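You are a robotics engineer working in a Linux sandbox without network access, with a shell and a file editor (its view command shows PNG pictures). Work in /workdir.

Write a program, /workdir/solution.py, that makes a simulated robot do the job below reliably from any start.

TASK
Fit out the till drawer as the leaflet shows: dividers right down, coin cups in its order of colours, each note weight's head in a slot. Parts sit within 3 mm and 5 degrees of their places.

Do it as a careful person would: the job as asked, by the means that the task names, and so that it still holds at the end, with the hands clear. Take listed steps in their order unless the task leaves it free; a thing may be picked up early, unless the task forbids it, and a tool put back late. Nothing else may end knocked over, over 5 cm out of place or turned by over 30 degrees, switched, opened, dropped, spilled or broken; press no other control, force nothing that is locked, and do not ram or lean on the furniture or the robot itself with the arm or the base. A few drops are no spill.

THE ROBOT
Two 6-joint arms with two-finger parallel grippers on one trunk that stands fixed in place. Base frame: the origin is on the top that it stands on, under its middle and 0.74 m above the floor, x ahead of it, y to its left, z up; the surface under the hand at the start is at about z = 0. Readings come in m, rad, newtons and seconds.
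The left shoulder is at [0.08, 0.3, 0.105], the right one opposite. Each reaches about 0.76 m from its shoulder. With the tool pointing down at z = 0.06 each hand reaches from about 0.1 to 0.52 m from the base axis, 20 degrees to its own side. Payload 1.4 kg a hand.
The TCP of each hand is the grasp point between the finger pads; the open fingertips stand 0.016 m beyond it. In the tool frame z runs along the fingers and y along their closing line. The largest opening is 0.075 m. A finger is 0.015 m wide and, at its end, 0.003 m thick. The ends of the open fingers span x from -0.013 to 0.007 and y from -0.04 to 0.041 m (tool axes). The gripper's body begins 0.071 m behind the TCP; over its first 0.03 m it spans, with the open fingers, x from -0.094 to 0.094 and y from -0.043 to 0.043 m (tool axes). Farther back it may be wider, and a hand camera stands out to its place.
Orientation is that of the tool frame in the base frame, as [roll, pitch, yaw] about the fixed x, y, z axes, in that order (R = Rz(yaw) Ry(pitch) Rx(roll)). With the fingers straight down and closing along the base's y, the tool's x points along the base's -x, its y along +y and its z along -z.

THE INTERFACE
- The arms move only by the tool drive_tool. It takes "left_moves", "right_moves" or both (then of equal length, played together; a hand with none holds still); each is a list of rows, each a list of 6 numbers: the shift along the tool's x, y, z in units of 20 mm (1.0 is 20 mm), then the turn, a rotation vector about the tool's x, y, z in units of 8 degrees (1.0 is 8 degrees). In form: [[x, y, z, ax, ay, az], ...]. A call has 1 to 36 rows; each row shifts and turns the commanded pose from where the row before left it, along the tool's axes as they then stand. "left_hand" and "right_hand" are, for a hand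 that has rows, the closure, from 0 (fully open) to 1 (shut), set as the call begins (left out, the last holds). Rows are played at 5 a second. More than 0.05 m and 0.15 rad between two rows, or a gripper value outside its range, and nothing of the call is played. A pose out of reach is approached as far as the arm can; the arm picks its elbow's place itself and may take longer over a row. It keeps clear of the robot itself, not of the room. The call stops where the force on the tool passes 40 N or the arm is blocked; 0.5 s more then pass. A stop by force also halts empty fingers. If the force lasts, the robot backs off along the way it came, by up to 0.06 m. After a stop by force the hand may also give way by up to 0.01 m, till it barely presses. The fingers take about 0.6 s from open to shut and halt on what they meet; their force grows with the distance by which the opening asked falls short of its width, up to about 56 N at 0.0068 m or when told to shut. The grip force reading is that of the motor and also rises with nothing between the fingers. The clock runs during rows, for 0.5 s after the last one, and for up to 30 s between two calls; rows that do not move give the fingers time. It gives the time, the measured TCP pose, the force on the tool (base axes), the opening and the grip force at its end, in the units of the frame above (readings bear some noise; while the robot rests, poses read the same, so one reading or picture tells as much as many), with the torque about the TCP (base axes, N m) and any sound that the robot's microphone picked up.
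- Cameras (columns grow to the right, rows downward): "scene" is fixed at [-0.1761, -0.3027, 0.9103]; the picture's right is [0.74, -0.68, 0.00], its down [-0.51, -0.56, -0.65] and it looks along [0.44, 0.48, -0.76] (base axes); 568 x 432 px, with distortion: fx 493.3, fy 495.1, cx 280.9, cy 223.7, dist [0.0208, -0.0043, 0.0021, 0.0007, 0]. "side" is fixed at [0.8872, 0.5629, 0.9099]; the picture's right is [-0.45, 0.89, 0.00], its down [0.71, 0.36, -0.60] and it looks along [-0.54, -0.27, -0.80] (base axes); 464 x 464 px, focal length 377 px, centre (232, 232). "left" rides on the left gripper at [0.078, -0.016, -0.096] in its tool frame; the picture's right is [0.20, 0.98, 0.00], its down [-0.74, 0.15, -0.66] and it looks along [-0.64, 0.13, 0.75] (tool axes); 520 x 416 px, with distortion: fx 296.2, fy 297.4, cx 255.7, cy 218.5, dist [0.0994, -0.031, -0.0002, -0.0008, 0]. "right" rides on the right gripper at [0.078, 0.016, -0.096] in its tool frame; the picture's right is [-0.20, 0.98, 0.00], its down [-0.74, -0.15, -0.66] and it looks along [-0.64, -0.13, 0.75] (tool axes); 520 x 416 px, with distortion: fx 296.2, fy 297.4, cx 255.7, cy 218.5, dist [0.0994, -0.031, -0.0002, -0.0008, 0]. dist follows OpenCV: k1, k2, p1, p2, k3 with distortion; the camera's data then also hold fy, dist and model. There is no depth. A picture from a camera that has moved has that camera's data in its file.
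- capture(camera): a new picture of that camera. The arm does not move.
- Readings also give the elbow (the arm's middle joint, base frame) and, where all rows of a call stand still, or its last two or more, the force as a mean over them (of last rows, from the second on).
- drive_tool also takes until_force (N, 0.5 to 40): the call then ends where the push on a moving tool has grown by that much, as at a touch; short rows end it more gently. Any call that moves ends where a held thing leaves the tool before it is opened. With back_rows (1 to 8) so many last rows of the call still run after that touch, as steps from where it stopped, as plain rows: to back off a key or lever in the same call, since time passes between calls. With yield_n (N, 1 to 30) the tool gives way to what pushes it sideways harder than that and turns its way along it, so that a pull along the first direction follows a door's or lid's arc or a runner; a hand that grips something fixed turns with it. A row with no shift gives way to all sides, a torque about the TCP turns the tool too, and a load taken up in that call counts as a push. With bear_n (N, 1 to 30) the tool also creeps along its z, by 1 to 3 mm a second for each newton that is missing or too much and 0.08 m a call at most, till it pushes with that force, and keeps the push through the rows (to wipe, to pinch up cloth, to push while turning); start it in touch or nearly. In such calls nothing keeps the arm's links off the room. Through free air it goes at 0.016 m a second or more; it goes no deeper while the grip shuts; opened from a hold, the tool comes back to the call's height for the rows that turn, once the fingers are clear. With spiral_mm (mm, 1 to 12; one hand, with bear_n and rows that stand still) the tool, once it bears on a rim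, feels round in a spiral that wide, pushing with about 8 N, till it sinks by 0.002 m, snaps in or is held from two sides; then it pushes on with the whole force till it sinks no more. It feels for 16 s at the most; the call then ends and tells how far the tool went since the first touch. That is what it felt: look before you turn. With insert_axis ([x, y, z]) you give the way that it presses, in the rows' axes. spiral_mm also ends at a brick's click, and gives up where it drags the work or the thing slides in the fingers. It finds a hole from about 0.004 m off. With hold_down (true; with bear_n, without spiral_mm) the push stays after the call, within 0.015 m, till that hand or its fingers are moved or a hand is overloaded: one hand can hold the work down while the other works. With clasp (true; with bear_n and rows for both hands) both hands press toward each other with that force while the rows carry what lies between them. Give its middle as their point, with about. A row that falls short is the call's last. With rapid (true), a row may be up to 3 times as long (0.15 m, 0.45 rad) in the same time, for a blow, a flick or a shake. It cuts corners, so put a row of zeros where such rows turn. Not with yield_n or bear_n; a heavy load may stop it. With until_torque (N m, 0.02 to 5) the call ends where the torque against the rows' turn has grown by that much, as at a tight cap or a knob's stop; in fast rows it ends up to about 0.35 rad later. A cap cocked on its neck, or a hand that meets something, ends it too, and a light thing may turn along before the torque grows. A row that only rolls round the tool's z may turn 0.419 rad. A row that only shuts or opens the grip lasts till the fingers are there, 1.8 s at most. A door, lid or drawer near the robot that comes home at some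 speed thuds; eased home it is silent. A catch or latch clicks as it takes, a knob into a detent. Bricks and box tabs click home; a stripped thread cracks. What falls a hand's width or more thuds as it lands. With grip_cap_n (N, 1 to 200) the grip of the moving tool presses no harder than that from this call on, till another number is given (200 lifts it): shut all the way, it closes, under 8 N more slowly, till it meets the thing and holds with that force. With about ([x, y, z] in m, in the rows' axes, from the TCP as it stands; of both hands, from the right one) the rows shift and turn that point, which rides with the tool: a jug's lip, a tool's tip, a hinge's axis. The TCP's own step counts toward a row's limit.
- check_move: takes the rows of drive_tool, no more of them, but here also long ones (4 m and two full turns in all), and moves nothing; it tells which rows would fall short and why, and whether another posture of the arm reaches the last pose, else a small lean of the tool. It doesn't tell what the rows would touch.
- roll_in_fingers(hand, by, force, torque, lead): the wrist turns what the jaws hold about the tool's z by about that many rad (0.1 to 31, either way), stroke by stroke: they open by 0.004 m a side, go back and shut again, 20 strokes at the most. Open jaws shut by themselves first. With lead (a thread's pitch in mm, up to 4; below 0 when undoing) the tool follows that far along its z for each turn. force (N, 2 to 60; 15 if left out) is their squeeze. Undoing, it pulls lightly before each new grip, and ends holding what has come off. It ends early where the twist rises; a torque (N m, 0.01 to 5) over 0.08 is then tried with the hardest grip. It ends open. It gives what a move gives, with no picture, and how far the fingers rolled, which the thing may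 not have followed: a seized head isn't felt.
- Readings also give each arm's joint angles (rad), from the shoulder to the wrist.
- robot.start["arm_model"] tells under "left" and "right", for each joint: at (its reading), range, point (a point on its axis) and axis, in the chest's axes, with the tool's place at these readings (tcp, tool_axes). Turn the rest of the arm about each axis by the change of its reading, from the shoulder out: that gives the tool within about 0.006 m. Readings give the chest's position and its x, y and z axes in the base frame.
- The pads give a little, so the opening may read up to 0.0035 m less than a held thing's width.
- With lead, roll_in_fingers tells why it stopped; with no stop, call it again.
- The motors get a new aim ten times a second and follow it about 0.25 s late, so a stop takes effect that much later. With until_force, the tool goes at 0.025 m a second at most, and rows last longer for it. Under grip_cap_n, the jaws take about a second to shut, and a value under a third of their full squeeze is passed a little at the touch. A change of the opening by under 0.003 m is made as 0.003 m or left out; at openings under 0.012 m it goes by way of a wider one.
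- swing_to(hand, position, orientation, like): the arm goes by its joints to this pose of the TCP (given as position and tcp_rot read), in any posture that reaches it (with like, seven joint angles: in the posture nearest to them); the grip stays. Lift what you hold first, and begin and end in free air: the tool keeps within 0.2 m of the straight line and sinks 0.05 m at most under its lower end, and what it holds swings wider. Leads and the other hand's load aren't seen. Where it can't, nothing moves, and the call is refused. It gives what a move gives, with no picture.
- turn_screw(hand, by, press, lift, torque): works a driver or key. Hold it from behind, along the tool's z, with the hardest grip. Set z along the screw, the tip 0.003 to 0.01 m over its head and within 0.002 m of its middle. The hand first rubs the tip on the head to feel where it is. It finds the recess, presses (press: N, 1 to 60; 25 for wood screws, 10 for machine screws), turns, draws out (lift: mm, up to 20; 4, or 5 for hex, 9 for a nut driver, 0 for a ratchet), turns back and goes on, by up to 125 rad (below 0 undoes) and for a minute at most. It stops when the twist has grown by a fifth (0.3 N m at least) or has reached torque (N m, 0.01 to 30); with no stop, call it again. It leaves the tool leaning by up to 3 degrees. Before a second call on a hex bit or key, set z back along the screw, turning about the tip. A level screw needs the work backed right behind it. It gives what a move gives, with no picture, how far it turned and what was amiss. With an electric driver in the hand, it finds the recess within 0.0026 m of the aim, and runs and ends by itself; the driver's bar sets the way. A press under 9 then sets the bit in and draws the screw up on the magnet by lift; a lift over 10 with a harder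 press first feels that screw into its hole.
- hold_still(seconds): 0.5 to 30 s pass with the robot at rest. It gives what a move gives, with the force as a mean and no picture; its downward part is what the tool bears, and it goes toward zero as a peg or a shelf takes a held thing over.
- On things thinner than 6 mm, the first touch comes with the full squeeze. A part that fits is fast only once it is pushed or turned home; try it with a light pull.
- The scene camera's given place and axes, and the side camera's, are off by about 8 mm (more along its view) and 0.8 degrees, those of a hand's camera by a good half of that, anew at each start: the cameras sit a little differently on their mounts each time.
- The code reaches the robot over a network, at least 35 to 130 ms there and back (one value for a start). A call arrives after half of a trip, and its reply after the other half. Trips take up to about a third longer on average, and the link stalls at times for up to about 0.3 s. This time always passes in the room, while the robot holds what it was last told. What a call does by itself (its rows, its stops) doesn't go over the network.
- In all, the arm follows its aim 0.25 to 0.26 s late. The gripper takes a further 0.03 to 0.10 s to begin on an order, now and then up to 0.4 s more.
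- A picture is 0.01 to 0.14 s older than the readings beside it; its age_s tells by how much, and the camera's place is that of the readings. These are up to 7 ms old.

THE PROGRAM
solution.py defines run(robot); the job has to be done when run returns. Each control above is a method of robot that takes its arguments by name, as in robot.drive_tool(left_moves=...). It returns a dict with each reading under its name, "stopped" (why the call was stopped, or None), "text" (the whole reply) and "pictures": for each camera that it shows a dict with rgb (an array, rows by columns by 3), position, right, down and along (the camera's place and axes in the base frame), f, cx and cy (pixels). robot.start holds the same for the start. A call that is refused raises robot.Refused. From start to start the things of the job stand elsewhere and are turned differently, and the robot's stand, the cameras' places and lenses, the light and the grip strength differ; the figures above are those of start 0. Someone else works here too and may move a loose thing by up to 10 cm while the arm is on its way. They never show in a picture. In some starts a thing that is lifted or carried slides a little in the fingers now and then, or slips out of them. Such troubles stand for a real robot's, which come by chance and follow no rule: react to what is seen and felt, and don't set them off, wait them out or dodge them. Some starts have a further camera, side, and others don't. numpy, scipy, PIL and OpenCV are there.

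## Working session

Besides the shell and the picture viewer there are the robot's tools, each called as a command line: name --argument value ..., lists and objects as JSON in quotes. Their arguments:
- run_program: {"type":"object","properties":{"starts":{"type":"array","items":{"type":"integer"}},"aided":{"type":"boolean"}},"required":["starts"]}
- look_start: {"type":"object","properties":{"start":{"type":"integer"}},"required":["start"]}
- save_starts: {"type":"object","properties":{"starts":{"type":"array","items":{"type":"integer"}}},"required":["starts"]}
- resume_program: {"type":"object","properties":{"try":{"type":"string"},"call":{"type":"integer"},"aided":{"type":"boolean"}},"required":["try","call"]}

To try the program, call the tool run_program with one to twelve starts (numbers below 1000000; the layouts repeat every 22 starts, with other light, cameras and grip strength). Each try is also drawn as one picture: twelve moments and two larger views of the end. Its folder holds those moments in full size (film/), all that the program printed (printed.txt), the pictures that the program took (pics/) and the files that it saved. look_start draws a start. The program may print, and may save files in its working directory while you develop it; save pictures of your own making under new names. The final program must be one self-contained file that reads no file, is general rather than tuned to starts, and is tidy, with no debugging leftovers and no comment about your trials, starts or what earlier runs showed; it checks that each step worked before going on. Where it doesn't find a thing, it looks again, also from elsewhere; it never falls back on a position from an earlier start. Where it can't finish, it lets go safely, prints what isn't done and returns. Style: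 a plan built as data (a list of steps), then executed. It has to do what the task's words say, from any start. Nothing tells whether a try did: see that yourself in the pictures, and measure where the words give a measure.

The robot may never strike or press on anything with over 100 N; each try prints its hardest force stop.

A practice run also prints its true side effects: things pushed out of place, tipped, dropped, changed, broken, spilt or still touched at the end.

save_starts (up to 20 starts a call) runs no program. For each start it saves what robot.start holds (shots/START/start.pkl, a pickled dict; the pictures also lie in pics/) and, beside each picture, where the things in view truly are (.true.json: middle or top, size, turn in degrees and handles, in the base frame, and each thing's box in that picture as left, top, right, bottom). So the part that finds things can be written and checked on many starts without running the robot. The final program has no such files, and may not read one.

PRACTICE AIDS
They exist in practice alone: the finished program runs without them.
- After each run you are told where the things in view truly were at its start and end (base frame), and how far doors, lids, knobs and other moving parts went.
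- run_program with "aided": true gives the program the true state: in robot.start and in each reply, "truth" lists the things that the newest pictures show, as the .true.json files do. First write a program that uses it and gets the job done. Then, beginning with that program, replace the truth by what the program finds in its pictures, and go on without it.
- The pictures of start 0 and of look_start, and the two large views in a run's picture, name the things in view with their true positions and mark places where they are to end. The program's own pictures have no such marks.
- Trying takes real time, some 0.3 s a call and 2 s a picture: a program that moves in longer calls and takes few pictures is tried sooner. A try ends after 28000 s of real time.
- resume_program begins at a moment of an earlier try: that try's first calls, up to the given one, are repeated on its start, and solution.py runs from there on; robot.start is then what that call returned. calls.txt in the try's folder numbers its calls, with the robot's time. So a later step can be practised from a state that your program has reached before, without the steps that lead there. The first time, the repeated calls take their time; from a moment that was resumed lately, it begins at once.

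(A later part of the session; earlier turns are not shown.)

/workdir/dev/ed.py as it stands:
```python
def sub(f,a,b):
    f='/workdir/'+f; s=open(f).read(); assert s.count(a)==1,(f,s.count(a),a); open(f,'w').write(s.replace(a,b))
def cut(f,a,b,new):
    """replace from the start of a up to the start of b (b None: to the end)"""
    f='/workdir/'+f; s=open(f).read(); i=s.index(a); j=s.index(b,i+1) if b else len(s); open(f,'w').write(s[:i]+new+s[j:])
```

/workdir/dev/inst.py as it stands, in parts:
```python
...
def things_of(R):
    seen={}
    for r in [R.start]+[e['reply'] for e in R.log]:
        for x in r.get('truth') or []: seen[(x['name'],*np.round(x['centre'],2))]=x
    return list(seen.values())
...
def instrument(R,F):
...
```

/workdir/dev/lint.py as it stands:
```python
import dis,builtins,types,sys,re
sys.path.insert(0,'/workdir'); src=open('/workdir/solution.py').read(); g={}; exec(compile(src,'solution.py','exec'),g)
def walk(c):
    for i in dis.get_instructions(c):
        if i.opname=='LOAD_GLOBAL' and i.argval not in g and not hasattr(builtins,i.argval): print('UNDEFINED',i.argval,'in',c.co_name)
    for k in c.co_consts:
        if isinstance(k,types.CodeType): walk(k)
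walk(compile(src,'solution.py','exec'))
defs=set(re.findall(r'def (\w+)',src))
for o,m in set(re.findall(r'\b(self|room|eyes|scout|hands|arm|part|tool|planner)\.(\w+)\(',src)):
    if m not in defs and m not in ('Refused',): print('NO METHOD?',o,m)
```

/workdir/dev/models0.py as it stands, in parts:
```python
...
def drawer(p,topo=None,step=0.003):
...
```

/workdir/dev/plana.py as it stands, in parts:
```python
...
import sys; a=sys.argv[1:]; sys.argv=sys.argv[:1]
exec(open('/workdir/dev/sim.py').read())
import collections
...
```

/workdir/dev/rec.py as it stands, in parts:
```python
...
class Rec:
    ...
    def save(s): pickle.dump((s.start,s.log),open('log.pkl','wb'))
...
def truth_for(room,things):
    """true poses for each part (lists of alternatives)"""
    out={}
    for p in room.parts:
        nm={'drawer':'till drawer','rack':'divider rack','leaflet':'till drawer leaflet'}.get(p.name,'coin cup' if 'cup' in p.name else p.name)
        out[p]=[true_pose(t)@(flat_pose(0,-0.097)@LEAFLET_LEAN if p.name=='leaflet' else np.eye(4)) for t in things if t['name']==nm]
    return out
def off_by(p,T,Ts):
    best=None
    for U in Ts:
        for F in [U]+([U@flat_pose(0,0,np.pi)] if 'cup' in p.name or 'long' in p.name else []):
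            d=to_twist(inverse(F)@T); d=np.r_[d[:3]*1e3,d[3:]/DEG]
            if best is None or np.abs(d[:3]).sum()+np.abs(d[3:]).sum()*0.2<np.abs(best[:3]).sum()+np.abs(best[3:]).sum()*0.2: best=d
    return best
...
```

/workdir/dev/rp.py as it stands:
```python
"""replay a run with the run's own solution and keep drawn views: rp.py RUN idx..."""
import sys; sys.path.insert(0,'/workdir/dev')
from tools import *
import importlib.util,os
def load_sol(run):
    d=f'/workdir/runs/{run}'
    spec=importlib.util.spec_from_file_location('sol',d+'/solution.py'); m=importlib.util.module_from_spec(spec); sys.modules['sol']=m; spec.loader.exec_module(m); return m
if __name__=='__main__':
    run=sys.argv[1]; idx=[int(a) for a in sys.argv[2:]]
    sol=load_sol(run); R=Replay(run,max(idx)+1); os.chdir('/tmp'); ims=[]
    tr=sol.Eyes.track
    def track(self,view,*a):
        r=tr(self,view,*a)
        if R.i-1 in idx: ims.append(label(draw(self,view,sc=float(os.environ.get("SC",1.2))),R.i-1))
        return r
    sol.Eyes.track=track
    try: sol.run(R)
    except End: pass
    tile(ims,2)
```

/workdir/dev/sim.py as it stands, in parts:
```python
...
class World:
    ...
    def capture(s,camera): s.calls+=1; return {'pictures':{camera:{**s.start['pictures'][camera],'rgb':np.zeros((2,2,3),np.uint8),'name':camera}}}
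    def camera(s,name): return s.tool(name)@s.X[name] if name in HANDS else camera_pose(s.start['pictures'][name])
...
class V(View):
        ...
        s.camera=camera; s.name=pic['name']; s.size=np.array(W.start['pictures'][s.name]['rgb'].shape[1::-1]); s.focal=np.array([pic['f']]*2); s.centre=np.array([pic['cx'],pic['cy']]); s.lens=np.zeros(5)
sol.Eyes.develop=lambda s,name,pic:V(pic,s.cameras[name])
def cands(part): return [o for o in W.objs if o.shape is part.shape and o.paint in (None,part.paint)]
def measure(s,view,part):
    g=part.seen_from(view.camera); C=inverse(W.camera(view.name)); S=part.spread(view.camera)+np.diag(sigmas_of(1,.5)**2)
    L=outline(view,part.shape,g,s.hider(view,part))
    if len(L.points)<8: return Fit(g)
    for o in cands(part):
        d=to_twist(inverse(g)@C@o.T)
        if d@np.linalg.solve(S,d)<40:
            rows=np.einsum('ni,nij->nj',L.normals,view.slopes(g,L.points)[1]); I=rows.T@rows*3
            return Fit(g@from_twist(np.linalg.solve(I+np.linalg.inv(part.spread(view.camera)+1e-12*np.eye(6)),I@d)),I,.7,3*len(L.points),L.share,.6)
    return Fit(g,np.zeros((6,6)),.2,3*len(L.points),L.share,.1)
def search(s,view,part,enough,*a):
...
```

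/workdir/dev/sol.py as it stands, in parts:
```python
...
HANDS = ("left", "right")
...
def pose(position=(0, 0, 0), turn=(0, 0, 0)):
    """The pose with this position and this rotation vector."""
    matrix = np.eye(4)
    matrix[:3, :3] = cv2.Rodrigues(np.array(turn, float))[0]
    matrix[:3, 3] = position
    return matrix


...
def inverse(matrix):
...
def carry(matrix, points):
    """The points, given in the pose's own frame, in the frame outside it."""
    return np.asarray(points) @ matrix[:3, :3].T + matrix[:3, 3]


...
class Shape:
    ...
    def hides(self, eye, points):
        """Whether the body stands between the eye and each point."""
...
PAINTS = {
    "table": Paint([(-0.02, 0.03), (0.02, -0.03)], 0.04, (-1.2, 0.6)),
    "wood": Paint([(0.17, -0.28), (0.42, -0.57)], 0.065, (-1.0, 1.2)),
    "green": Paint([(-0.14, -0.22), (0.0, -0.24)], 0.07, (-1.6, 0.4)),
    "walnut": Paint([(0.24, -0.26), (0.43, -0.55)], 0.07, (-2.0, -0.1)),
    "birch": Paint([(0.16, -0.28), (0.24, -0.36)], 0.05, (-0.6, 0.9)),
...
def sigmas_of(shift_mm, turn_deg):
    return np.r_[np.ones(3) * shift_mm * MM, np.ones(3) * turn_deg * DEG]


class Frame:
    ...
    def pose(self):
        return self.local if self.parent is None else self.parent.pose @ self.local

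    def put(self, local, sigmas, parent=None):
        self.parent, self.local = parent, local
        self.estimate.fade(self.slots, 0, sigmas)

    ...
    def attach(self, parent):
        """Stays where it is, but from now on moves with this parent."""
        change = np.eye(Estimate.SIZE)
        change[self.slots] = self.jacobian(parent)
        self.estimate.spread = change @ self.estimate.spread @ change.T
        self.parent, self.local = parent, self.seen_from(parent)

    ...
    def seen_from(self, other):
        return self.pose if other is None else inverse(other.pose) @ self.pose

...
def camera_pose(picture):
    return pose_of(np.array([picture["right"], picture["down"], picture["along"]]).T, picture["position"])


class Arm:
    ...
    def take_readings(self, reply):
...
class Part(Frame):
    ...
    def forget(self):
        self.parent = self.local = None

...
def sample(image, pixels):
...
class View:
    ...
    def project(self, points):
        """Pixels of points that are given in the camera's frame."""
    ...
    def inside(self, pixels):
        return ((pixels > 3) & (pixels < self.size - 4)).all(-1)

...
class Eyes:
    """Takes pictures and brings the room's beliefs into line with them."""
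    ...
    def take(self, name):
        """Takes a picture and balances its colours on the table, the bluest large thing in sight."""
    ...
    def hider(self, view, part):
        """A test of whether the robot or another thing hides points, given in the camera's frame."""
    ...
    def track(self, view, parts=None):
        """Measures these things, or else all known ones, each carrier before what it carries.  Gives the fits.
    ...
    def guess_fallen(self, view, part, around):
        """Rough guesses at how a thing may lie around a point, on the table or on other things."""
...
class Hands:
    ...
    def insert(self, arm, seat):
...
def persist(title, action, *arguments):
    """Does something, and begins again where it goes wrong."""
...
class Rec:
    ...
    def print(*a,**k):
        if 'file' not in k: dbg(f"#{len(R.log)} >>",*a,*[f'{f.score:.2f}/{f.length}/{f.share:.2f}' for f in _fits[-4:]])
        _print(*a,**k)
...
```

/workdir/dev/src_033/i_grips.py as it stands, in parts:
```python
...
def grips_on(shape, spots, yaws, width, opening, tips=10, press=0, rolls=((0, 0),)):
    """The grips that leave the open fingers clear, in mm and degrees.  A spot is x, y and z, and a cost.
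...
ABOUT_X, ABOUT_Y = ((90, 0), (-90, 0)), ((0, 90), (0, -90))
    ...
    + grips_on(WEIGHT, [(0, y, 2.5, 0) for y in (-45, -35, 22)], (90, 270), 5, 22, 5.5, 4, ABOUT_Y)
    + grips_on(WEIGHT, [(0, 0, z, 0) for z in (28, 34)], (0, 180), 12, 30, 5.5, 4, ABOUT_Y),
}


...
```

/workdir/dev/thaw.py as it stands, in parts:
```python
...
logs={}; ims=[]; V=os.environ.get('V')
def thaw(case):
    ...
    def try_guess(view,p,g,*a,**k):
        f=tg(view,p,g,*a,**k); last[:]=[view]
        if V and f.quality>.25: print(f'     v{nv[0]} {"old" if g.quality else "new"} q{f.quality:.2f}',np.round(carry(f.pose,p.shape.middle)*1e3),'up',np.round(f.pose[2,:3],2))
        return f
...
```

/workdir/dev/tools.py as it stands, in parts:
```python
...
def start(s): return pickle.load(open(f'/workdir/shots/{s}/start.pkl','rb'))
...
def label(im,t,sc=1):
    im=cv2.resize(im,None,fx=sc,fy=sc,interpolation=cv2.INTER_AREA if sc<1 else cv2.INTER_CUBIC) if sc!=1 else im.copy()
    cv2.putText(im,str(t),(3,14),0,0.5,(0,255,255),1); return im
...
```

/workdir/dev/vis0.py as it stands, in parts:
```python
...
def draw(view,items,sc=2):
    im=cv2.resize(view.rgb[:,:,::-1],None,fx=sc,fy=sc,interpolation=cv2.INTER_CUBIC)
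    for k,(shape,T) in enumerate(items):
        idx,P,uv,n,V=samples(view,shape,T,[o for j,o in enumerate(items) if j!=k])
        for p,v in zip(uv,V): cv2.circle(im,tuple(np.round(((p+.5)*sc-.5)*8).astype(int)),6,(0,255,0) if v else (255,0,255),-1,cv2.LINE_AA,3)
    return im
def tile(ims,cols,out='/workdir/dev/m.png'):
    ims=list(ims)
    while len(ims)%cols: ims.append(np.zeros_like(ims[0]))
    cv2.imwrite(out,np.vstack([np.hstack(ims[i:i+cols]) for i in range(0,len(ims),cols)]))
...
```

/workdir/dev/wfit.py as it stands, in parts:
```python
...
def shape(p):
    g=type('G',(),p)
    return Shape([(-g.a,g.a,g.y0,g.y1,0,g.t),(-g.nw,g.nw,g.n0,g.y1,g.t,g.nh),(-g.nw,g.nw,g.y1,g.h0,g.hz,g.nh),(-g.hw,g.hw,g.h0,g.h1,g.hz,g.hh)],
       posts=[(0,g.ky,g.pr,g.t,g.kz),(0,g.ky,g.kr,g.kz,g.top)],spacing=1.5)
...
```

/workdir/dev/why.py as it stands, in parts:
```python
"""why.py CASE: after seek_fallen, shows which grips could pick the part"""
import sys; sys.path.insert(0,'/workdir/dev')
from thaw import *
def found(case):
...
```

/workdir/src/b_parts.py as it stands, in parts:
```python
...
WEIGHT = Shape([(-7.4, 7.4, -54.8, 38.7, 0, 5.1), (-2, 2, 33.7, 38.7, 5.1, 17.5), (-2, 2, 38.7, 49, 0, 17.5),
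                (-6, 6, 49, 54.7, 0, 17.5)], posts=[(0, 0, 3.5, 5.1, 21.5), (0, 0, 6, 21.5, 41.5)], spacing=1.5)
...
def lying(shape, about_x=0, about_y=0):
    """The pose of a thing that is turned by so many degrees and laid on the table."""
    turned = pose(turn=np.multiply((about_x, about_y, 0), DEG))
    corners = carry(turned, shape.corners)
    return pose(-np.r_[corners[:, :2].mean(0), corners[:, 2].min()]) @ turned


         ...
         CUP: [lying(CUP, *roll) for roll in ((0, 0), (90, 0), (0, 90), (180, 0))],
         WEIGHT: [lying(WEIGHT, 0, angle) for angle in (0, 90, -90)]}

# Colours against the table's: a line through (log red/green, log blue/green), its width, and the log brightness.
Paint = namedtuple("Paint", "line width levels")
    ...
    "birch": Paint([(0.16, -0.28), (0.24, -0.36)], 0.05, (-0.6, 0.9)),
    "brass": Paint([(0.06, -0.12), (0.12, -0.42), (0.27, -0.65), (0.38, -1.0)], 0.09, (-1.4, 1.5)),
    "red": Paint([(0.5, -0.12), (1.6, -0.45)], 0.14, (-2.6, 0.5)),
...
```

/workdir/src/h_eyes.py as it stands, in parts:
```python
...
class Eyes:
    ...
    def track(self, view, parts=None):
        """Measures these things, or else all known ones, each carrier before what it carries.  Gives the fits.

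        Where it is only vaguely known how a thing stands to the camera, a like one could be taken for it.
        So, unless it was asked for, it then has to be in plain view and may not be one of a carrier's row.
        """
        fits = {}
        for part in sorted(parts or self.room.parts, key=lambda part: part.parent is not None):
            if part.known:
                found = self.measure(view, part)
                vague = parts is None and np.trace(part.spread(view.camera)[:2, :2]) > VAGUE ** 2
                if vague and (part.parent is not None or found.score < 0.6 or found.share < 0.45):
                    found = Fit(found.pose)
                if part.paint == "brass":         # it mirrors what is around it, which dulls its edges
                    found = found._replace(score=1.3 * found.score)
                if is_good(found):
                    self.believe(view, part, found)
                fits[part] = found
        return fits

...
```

```bash
cd /workdir && export OMP_NUM_THREADS=1 OPENBLAS_NUM_THREADS=1; python - <<'EOF'
import sys; sys.path.insert(0,'/workdir/dev')
from ed import *
sub('dev/sim.py','sol.Eyes.develop=lambda s,name,pic:V(pic,s.cameras[name])','''def take(s,name):
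    pic=s.robot.capture(camera=name)["pictures"][name]
    if name not in HANDS: s.cameras[name].put(camera_pose(pic),sigmas_of([10,10,20],1.0))
    return V(pic,s.cameras[name])
sol.Eyes.take=take''')
sub('dev/sim.py','I,.7,3*len(L.points),L.share,.6)','I,3*len(L.points),L.share,.7,.6,.7)')
sub('dev/sim.py',',.2,3*len(L.points),L.share,.1)',',3*len(L.points),L.share,.2,.1,.1)')
EOF
cat > dev/brass.py <<'EOF'
import sys; sys.path.insert(0,'/workdir/dev')
from why import *
F,part,ok=found('033_start12-613'); print(ok,np.round(part.middle*1e3))
R=F.eyes.robot; log=logs['033_start12'][1]; pts=[]; ims=[]; wood=[]; keep=[]
part.attach(F.room.drawer)
while R.at<735:
    e=log[R.at]
    if e['call']!='capture': F.room.arms[e['args'].get('hand') or ('left' if 'left_moves' in e['args'] else 'right')].take_readings(e['reply']); R.at+=1; continue
    v=F.eyes.take(e['args']['camera']); r=F.eyes.track(v)
    for p in F.room.weights:
        if r[p].length>250:
            P=np.vstack([np.random.uniform([-.005,-.05,z],[.005,.03,z+1e-9],(60,3)) for z in (0,.0051)]+[np.c_[.006*np.cos(a),.006*np.sin(a),np.random.uniform(.025,.04,40)] for a in [np.random.uniform(0,6.3,40)]])
            at=p.seen_from(v.camera); P=P[~p.shape.hides(inverse(at)[:3,3],P)]; S=carry(at,P); S=S[v.inside(v.project(S))&~F.eyes.hider(v,p)(S)]
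            pts.append((p.parent is not None,sample(v.tints,v.project(S))))
    P=np.random.uniform([-.16,-.03,.008],[.16,.11,.00801],(200,3)); S=carry(F.room.drawer.seen_from(v.camera),P); S=S[v.inside(v.project(S))&~F.eyes.hider(v,F.room.drawer)(S)]; wood.append(sample(v.tints,v.project(S)))
    if r[part].length>550: ims.append(label(draw(F.eyes,v,[part]),f'{R.at-1} {r[part].score:.2f}'))
im=np.full((416,520,3),255,np.uint8)
def px(t): return (int(100+t[0]*350),int(30-t[1]*170))
for w in wood:
    for t in w: cv2.circle(im,px(t),0,(0,160,0),-1)
for ind,T in pts:
    for t in T: cv2.circle(im,px(t),0,(0,0,255) if ind else (255,0,0),-1)
for n in ('brass','wood'):
    L=PAINTS[n].line
    for a,b in zip(L,L[1:]): cv2.line(im,px(a),px(b),(0,0,0),1)
for x in (0,.5,1): cv2.line(im,px((x,0)),px((x,-2)),(200,200,200),1)
for y in (0,-1,-2): cv2.line(im,px((0,y)),px((1,y)),(200,200,200),1)
tile([im]+ims[:5],3)
EOF
python dev/brass.py; cat /tmp/fb.txt | tail -1
```

```text
case 033_start19 620 note weightTraceback (most recent call last):
  File "/workdir/dev/brass.py", line 3, in <module>
    F,part,ok=found('033_start12-613'); print(ok,np.round(part.middle*1e3))
                                                          ^^^^^^^^^^^
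  File "/workdir/dev/sol.py", line 795, in middle
    return carry(self.pose, self.shape.middle)
  File "/workdir/dev/sol.py", line 63, in carry
    return np.asarray(points) @ matrix[:3, :3].T + matrix[:3, 3]
                                ~~~~~~^^^^^^^^
TypeError: 'NoneType' object is not subscriptable
```

```bash
cd /workdir && export OMP_NUM_THREADS=1 OPENBLAS_NUM_THREADS=1; sed -i "s/^F,part,ok=found.*/F,part,_,_=thaw('033_start12-613')/" dev/brass.py; python dev/brass.py
```

```text
(no output)
```

View /workdir/dev/m.png

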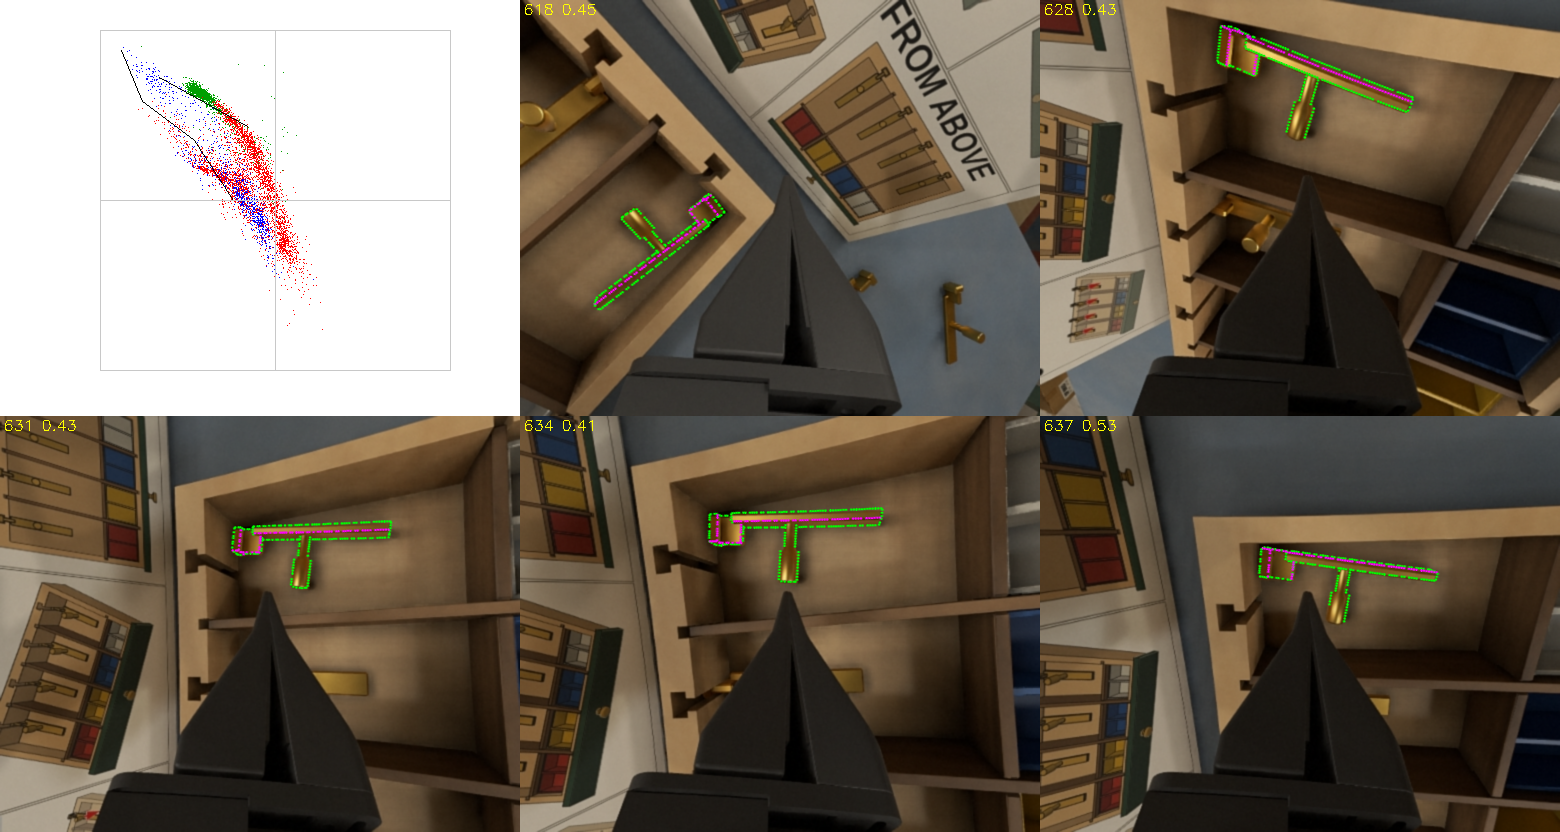

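```bash
cd /workdir && export OMP_NUM_THREADS=1 OPENBLAS_NUM_THREADS=1; python - <<'EOF'
import sys; sys.path.insert(0,'/workdir/dev')
from ed import *
sub('src/b_parts.py','''    "brass": Paint([(0.06, -0.12), (0.12, -0.42), (0.27, -0.65), (0.38, -1.0)], 0.09, (-1.4, 1.5)),''',
'''    "brass": Paint([(0.06, -0.12), (0.12, -0.42), (0.27, -0.65), (0.38, -1.0), (0.58, -1.6), (0.45, -0.82)],
                   0.09, (-1.4, 1.5)),''')
sub('src/b_parts.py','''WEIGHT: [lying(WEIGHT, 0, angle) for angle in (0, 90, -90)]}''',
'''WEIGHT: [lying(WEIGHT, 0, angle) for angle in (0, 90, -90)]
         + [lying(WEIGHT, angle) for angle in (40, -40, 145, -145, 180)]}''')
sub('src/i_grips.py','''(0, 180), 12, 30, 5.5, 4, ABOUT_Y),
''','''(0, 180), 12, 30, 5.5, 4, ABOUT_Y)
    + grips_on(WEIGHT, [(0, y, 2.5, 1) for y in (-48, -35)], (90, 270), 15, 32, 6, 0, [(180, 0), (-120, 0)]),
''')
sub('dev/brass.py',"tile([im]","print([round(float(x),2) for x in keep]); tile([im]")
sub('dev/brass.py',"    if r[part].length>550:","    if r[part].length>400: keep.append(r[part].score)\n    if r[part].length>550:")
EOF
python dev/brass.py; ./build.sh dev/rec.py dev/inst.py; (python dev/brass.py; python dev/why.py 033_start12-613 033_start12-580) > /tmp/1.txt & V=1 python dev/thaw.py 033_start19-620 | awk '!/q0\.[23]/' | tail -30; wait; cat /tmp/1.txt | cut -c1-220
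```

```text
[0.42, 0.45, 0.43, 0.43, 0.41, 0.53, 0.28, 0.26, 0.52, 0.45, 0.38, 0.56, 0.56, 0.48, 0.38, 0.37, 0.36, 0.44, 0.47, 0.49, 0.35, 0.31, 0.6, 0.48, 0.58, 0.55, 0.46, 0.46, 0.57, 0.56, 0.46, 0.27, 0.26, 0.35]
     v2 new q0.40 [257. -18.  38.] up [-0.  0.  1.]
     v2 new q0.56 [235.   4.  41.] up [-1.   -0.    0.01]
     v2 new q0.49 [246.  -7.  16.] up [-1.    0.01 -0.  ]
     v2 new q0.45 [235.   2.  40.] up [ 1.   -0.01  0.  ]
     v2 new q0.41 [224.   5.  58.] up [-0.04  0.57 -0.82]
     v2 new q0.43 [221.  14.  48.] up [-0.07  0.87 -0.49]
     v2 new q0.43 [234.   0.  39.] up [-0.19 -0.6  -0.77]
     v2 new q0.57 [243. -10.  24.] up [-0.   -0.01 -1.  ]
     v2 new q0.49 [248.  -9.  14.] up [-0.38 -0.12 -0.92]
     v2 new q0.45 [217. -13.  37.] up [ 0.1   0.72 -0.69]
     v3 new q0.42 [224. -29.  37.] up [ 0.82  0.56 -0.13]
     v3 new q0.44 [249.  14.  41.] up [-0.55  0.29 -0.78]
     v4 new q0.41 [217. 140.  61.] up [ 0.49 -0.78  0.38]
     v4 new q0.41 [233. -15.  83.] up [-0.04  0.64  0.77]
     v4 new q0.44 [235. -13.  78.] up [ 0.02 -0.64  0.77]
     v4 new q0.50 [233. -14.  64.] up [ 0.1  -0.54  0.84]
     v4 new q0.42 [231. -14.   5.] up [ 0.   -0.01 -1.  ]
     v8 new q0.42 [233.  13.  42.] up [ 0.27  0.76 -0.59]
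     v10 new q0.52 [  91. -249.   64.] up [ 0.02 -0.    1.  ]
     v10 new q0.41 [237. -11.  59.] up [-0.05 -0.62  0.78]
     v10 new q0.41 [  77. -259.   44.] up [-1.   -0.    0.05]
     v10 new q0.41 [  58. -250.   45.] up [ 1. -0.  0.]
     v10 new q0.40 [233. -15.  63.] up [0.03 0.77 0.64]
     v10 new q0.40 [230. -17.  59.] up [-0.01 -0.64  0.77]
     v10 new q0.58 [  90. -247.   30.] up [-0.02  0.   -1.  ]
     v11 new q0.45 [253.   4.  69.] up [-0.34 -0.63  0.69]
     v11 new q0.41 [248.   3.  60.] up [-0.35 -0.67  0.65]
033_start19-620 note weight False views 11  52s
[0.84, 0.63, 0.6, 0.7, 0.62, 0.7, 0.78, 0.74, 0.74, 0.57, 0.66, 0.65, 0.67, 0.61, 0.57, 0.56, 0.82, 0.56, 0.59, 0.62, 0.7, 0.72, 0.73, 0.69, 0.67, 0.73, 0.84, 0.58, 0.68, 0.67, 0.61, 0.75, 0.75, 0.84]
033_start12-613 True
 pose [459. 182.  15.] up [ 1.   -0.01 -0.05] in drawer [[-0.05, 0.15, -0.99, 0.15], [0.03, 0.99, 0.15, 0.05], [1.0, -0.02, -0.05, 0.02]] [151.  54.  16.]
  left 90 53 [([0, 0, 28], 0.3, 1.1, 0.1), ([0, 0, 28], 0.3, 0.6, -0.2), ([0, 0, 28], 0.6, 1.8, -0.2), ([0, 0, 34], 0.3, 0.7, -0.5), ([0, 0, 34], 0.6, 1.6, -0.6), ([0, 0, 34], 0.1, 0.7, -1.7)]
  right 90 0 []
  picks 7 leg (np.float64(20.6), 'left', False, False, array([ 0.,  0., 28.])) 5s
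033_start12-580 True
 pose [458. 181.  14.] up [ 1.    0.01 -0.09] in drawer [[-0.1, 0.14, -0.98, 0.15], [0.01, 0.99, 0.14, 0.05], [1.0, 0.01, -0.1, 0.02]] [152.  54.  16.]
  left 90 56 [([0, 0, 28], 0.3, 0.7, -0.8), ([0, 0, 28], 0.6, 1.0, -1.1), ([0, 0, 28], 0.3, 0.5, -1.2), ([0, 0, 28], 1.1, 1.9, -1.4), ([0, 0, 34], 0.1, 0.6, -1.5), ([0, 0, 34], 0.6, 0.9, -1.7)]
  right 90 0 []
  picks 8 leg (np.float64(22.7), 'left', False, False, array([ 0.,  0., 28.])) 6s
```

```bash
cd /workdir && export OMP_NUM_THREADS=1 OPENBLAS_NUM_THREADS=1; (timeout 500 python dev/sur2.py 033_start115 033_start116 031_start101 031_start102 031_start106 031_start108 031_start104 031_start111 > /tmp/2.txt 2>&1 &); cat > /tmp/w.py <<'EOF'
import sys; sys.path.insert(0,'/workdir/dev')
from thaw import *
F,part,R,log=thaw('033_start19-620')
for e in log[622:640]:
    for t in e['reply'].get('truth') or []:
        if t['name']=='note weight' and t['centre'][0]<.3: tr=t
print({k:v for k,v in tr.items()})
part.forget(); ims=[]; n=0
while n<3:
    e=log[R.at]
    if e['call']!='capture': F.room.arms[e['args'].get('hand') or ('left' if 'left_moves' in e['args'] else 'right')].take_readings(e['reply']); R.at+=1; continue
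    v=F.eyes.take(e['args']['camera']); F.eyes.track(v); n+=1
    fs=sorted([F.eyes.try_guess(v,part,g) for g in F.eyes.guess_fallen(v,part,np.array(tr['centre']))],key=lambda f:-f.quality)
    for f in fs[:3]:
        part.put(f.pose,sigmas_of(1,1)); c=v.project(carry(inverse(v.camera.pose),tr['centre']))
        ims.append(label(draw(F.eyes,v,[part],2.5,(max(c[0]-90,0),max(c[1]-65,0),180,130)),f'{f.quality:.2f} {np.round(part.middle*1e3)} {np.round(f.pose[2,:3],1)}')); part.forget()
tile(ims,3)
EOF
python /tmp/w.py
```

```text
{'name': 'note weight', 'centre': [0.237, 0.002, 0.036], 'size': [0.016, 0.11, 0.042], 'yaw': -38.0, 'tilt': 149, 'foot_top_z': [-0.006, 0.077]}
```

View /workdir/dev/m.png

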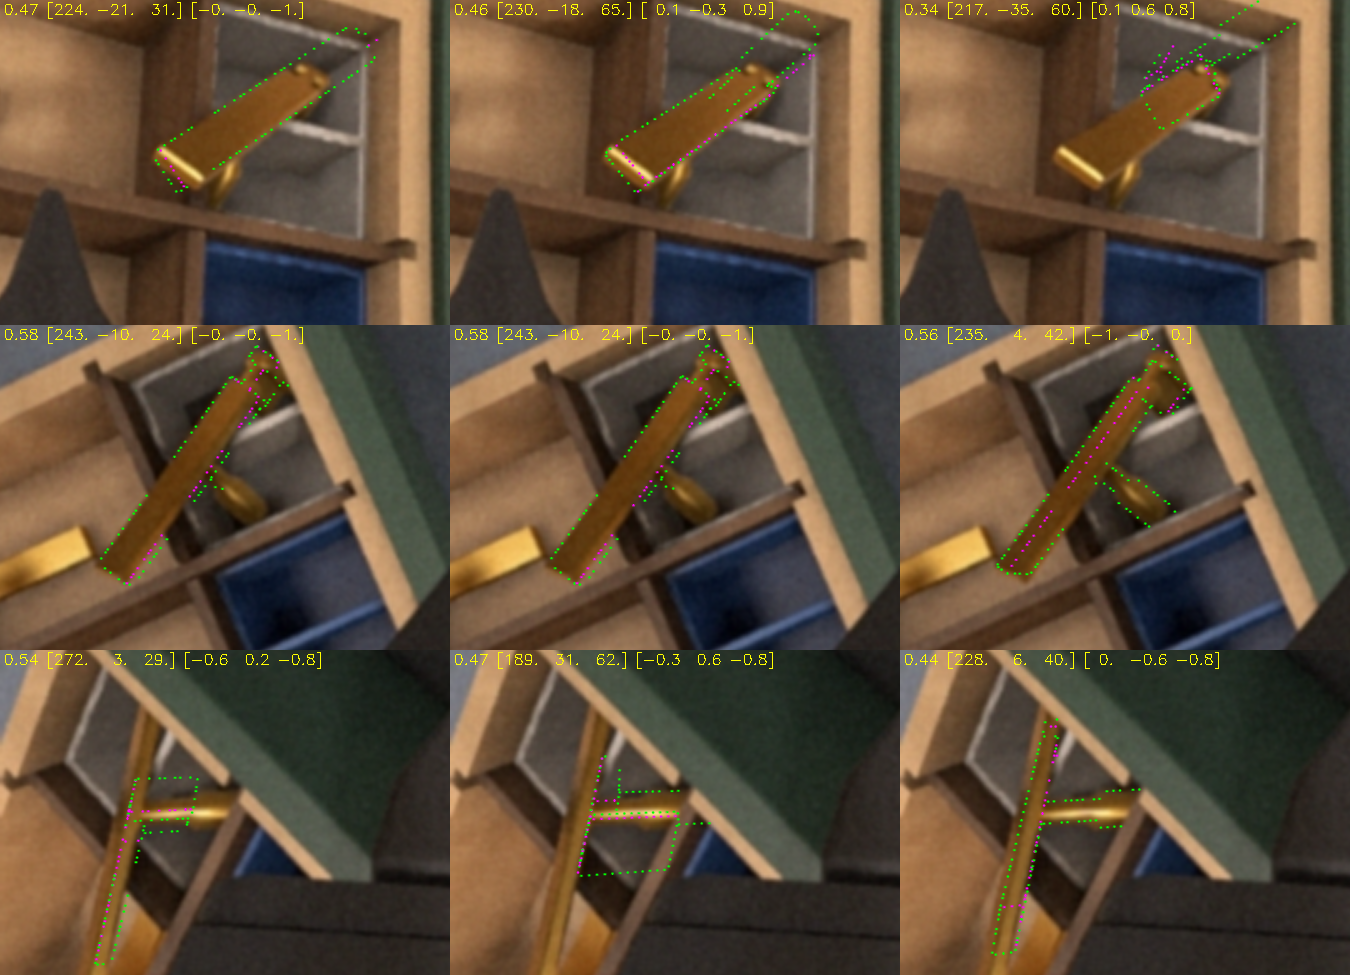

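```bash
cd /workdir && export OMP_NUM_THREADS=1 OPENBLAS_NUM_THREADS=1; python - <<'EOF'
import sys; sys.path.insert(0,'/workdir/dev')
from ed import *
sub('src/b_parts.py','''WEIGHT: [lying(WEIGHT, 0, angle) for angle in (0, 90, -90)]
         + [lying(WEIGHT, angle) for angle in (40, -40, 145, -145, 180)]}''','''WEIGHT: [lying(WEIGHT, *roll) for roll in ((0, 0), (0, 90), (0, -90), (150, 0), (-150, 0))]}''')
sub('src/h_eyes.py','1.3 * found.score','1.2 * found.score')
EOF
cat > dev/survey.py <<'EOF'

# dev: only the first survey, and how far off it is
def run(robot):
    R=Rec(robot); F=_Fitter(R); room=F.room; t0=time.time(); S=instrument(R,F)
    try:
        plan=persist('looking round',F.prepare); T=truth_for(room,things_of(R)); out=[]
        for p in room.parts:
            d=off_by(p,p.pose,T[p]) if T[p] else None
            out.append(p.name[:2]+('?' if d is None else f"{np.hypot(d[0],d[1]):.0f}/{abs(d[5]):.0f}"))
        print(*out,[p.name[0] for p in plan[2].places],f'{time.time()-t0:.0f}s')
    finally: R.start['all']=things_of(R); R.save()
EOF
sleep 100; cat /tmp/2.txt; ./build.sh dev/rec.py dev/inst.py; timeout 400 python dev/sim.py 0 | tail -n 2;  cat /tmp/2.txt; ./build.sh dev/rec.py dev/inst.py dev/survey.py
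```

```text
033_start115 dr0/0 ra0/0 le3/0 lo1/0 sh1/0 sh0/0 sh0/0 re1/0 ye2/0 bl1/1 wh1/0 no0/0 no2/1 no1/1 no0/0
033_start116 dr0/0 ra3/1 le- lo4/1 sh3/1 sh2/1 sh2/1 re3/1 ye2/0 bl3/1 wh2/0 no2/0 no2/1 no2/0 no-
031_start101 dr0/0 ra2/0 le1/1 lo2/0 sh2/0 sh2/0 sh2/0 re3/0 ye3/1 bl4/0 wh2/0 no2/0 no2/0 no- no-
The drawer is fitted out.
0 picks 15 hits 0 calls 604 sim 1055s real 156s routes 91 failed 0 bent 8 time 9 max 0.2 detour [0.011 0.012 0.043 0.093 0.299]
033_start115 dr0/0 ra0/0 le3/0 lo1/0 sh1/0 sh0/0 sh0/0 re1/0 ye2/0 bl1/1 wh1/0 no0/0 no2/1 no1/1 no0/0
033_start116 dr0/0 ra3/1 le- lo4/1 sh3/1 sh2/1 sh2/1 re3/1 ye2/0 bl3/1 wh2/0 no2/0 no2/1 no2/0 no-
031_start101 dr0/0 ra2/0 le1/1 lo2/0 sh2/0 sh2/0 sh2/0 re3/0 ye3/1 bl4/0 wh2/0 no2/0 no2/0 no- no-
031_start102 dr0/0 ra1/1 le4/0 lo1/1 sh0/1 sh0/1 sh1/1 re1/0 ye2/0 bl1/0 wh0/0 no1/1 no1/1 no1/1 no1/0
031_start106 dr0/0 ra1/0 le2/0 lo0/0 sh0/0 sh0/0 sh1/0 re1/0 ye1/0 bl1/0 wh1/0 no1/0 no2/0 no1/0 no-
031_start108 dr0/0 ra1/1 le1/0 lo1/1 sh1/1 sh1/1 sh1/1 re2/1 ye2/0 bl3/0 wh1/0 no2/0 no1/0 no3/0 no2/0
031_start104 dr0/0 ra3/1 le3/0 lo4/1 sh3/1 sh2/1 sh2/1 re3/1 ye3/0 bl4/1 wh2/0 no4/0 no3/0 no3/0 no4/0
031_start111 dr0/0 ra1/0 le2/0 lo2/0 sh1/0 sh2/0 sh2/0 re1/0 ye0/0 bl0/0 wh1/0 no2/0 no1/0 no1/0 no1/0
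```

```bash
cd /workdir && ls && cat build.sh && wc -l src/* && cat dev/survey.py
```

```text
build.sh
dev
pics
runs
shots
solution.py
src
start0
#!/bin/bash
cd /workdir; cat src/*.py "$@" > solution.py; cp solution.py dev/sol.py
python dev/lint.py
   121 src/a_geometry.py
   188 src/b_parts.py
   134 src/c_kinematics.py
   155 src/d_estimate.py
   148 src/e_arm.py
   271 src/f_room.py
   307 src/g_vision.py
   250 src/h_eyes.py
    68 src/hw_ways.py
   201 src/i_grips.py
   175 src/j_scout.py
   184 src/k_hands.py
   146 src/l_job.py
  2348 total

# dev: only the first survey, and how far off it is
def run(robot):
    R=Rec(robot); F=_Fitter(R); room=F.room; t0=time.time(); S=instrument(R,F)
    try:
        plan=persist('looking round',F.prepare); T=truth_for(room,things_of(R)); out=[]
        for p in room.parts:
            d=off_by(p,p.pose,T[p]) if T[p] else None
            out.append(p.name[:2]+('?' if d is None else f"{np.hypot(d[0],d[1]):.0f}/{abs(d[5]):.0f}"))
        print(*out,[p.name[0] for p in plan[2].places],f'{time.time()-t0:.0f}s')
    finally: R.start['all']=things_of(R); R.save()
```

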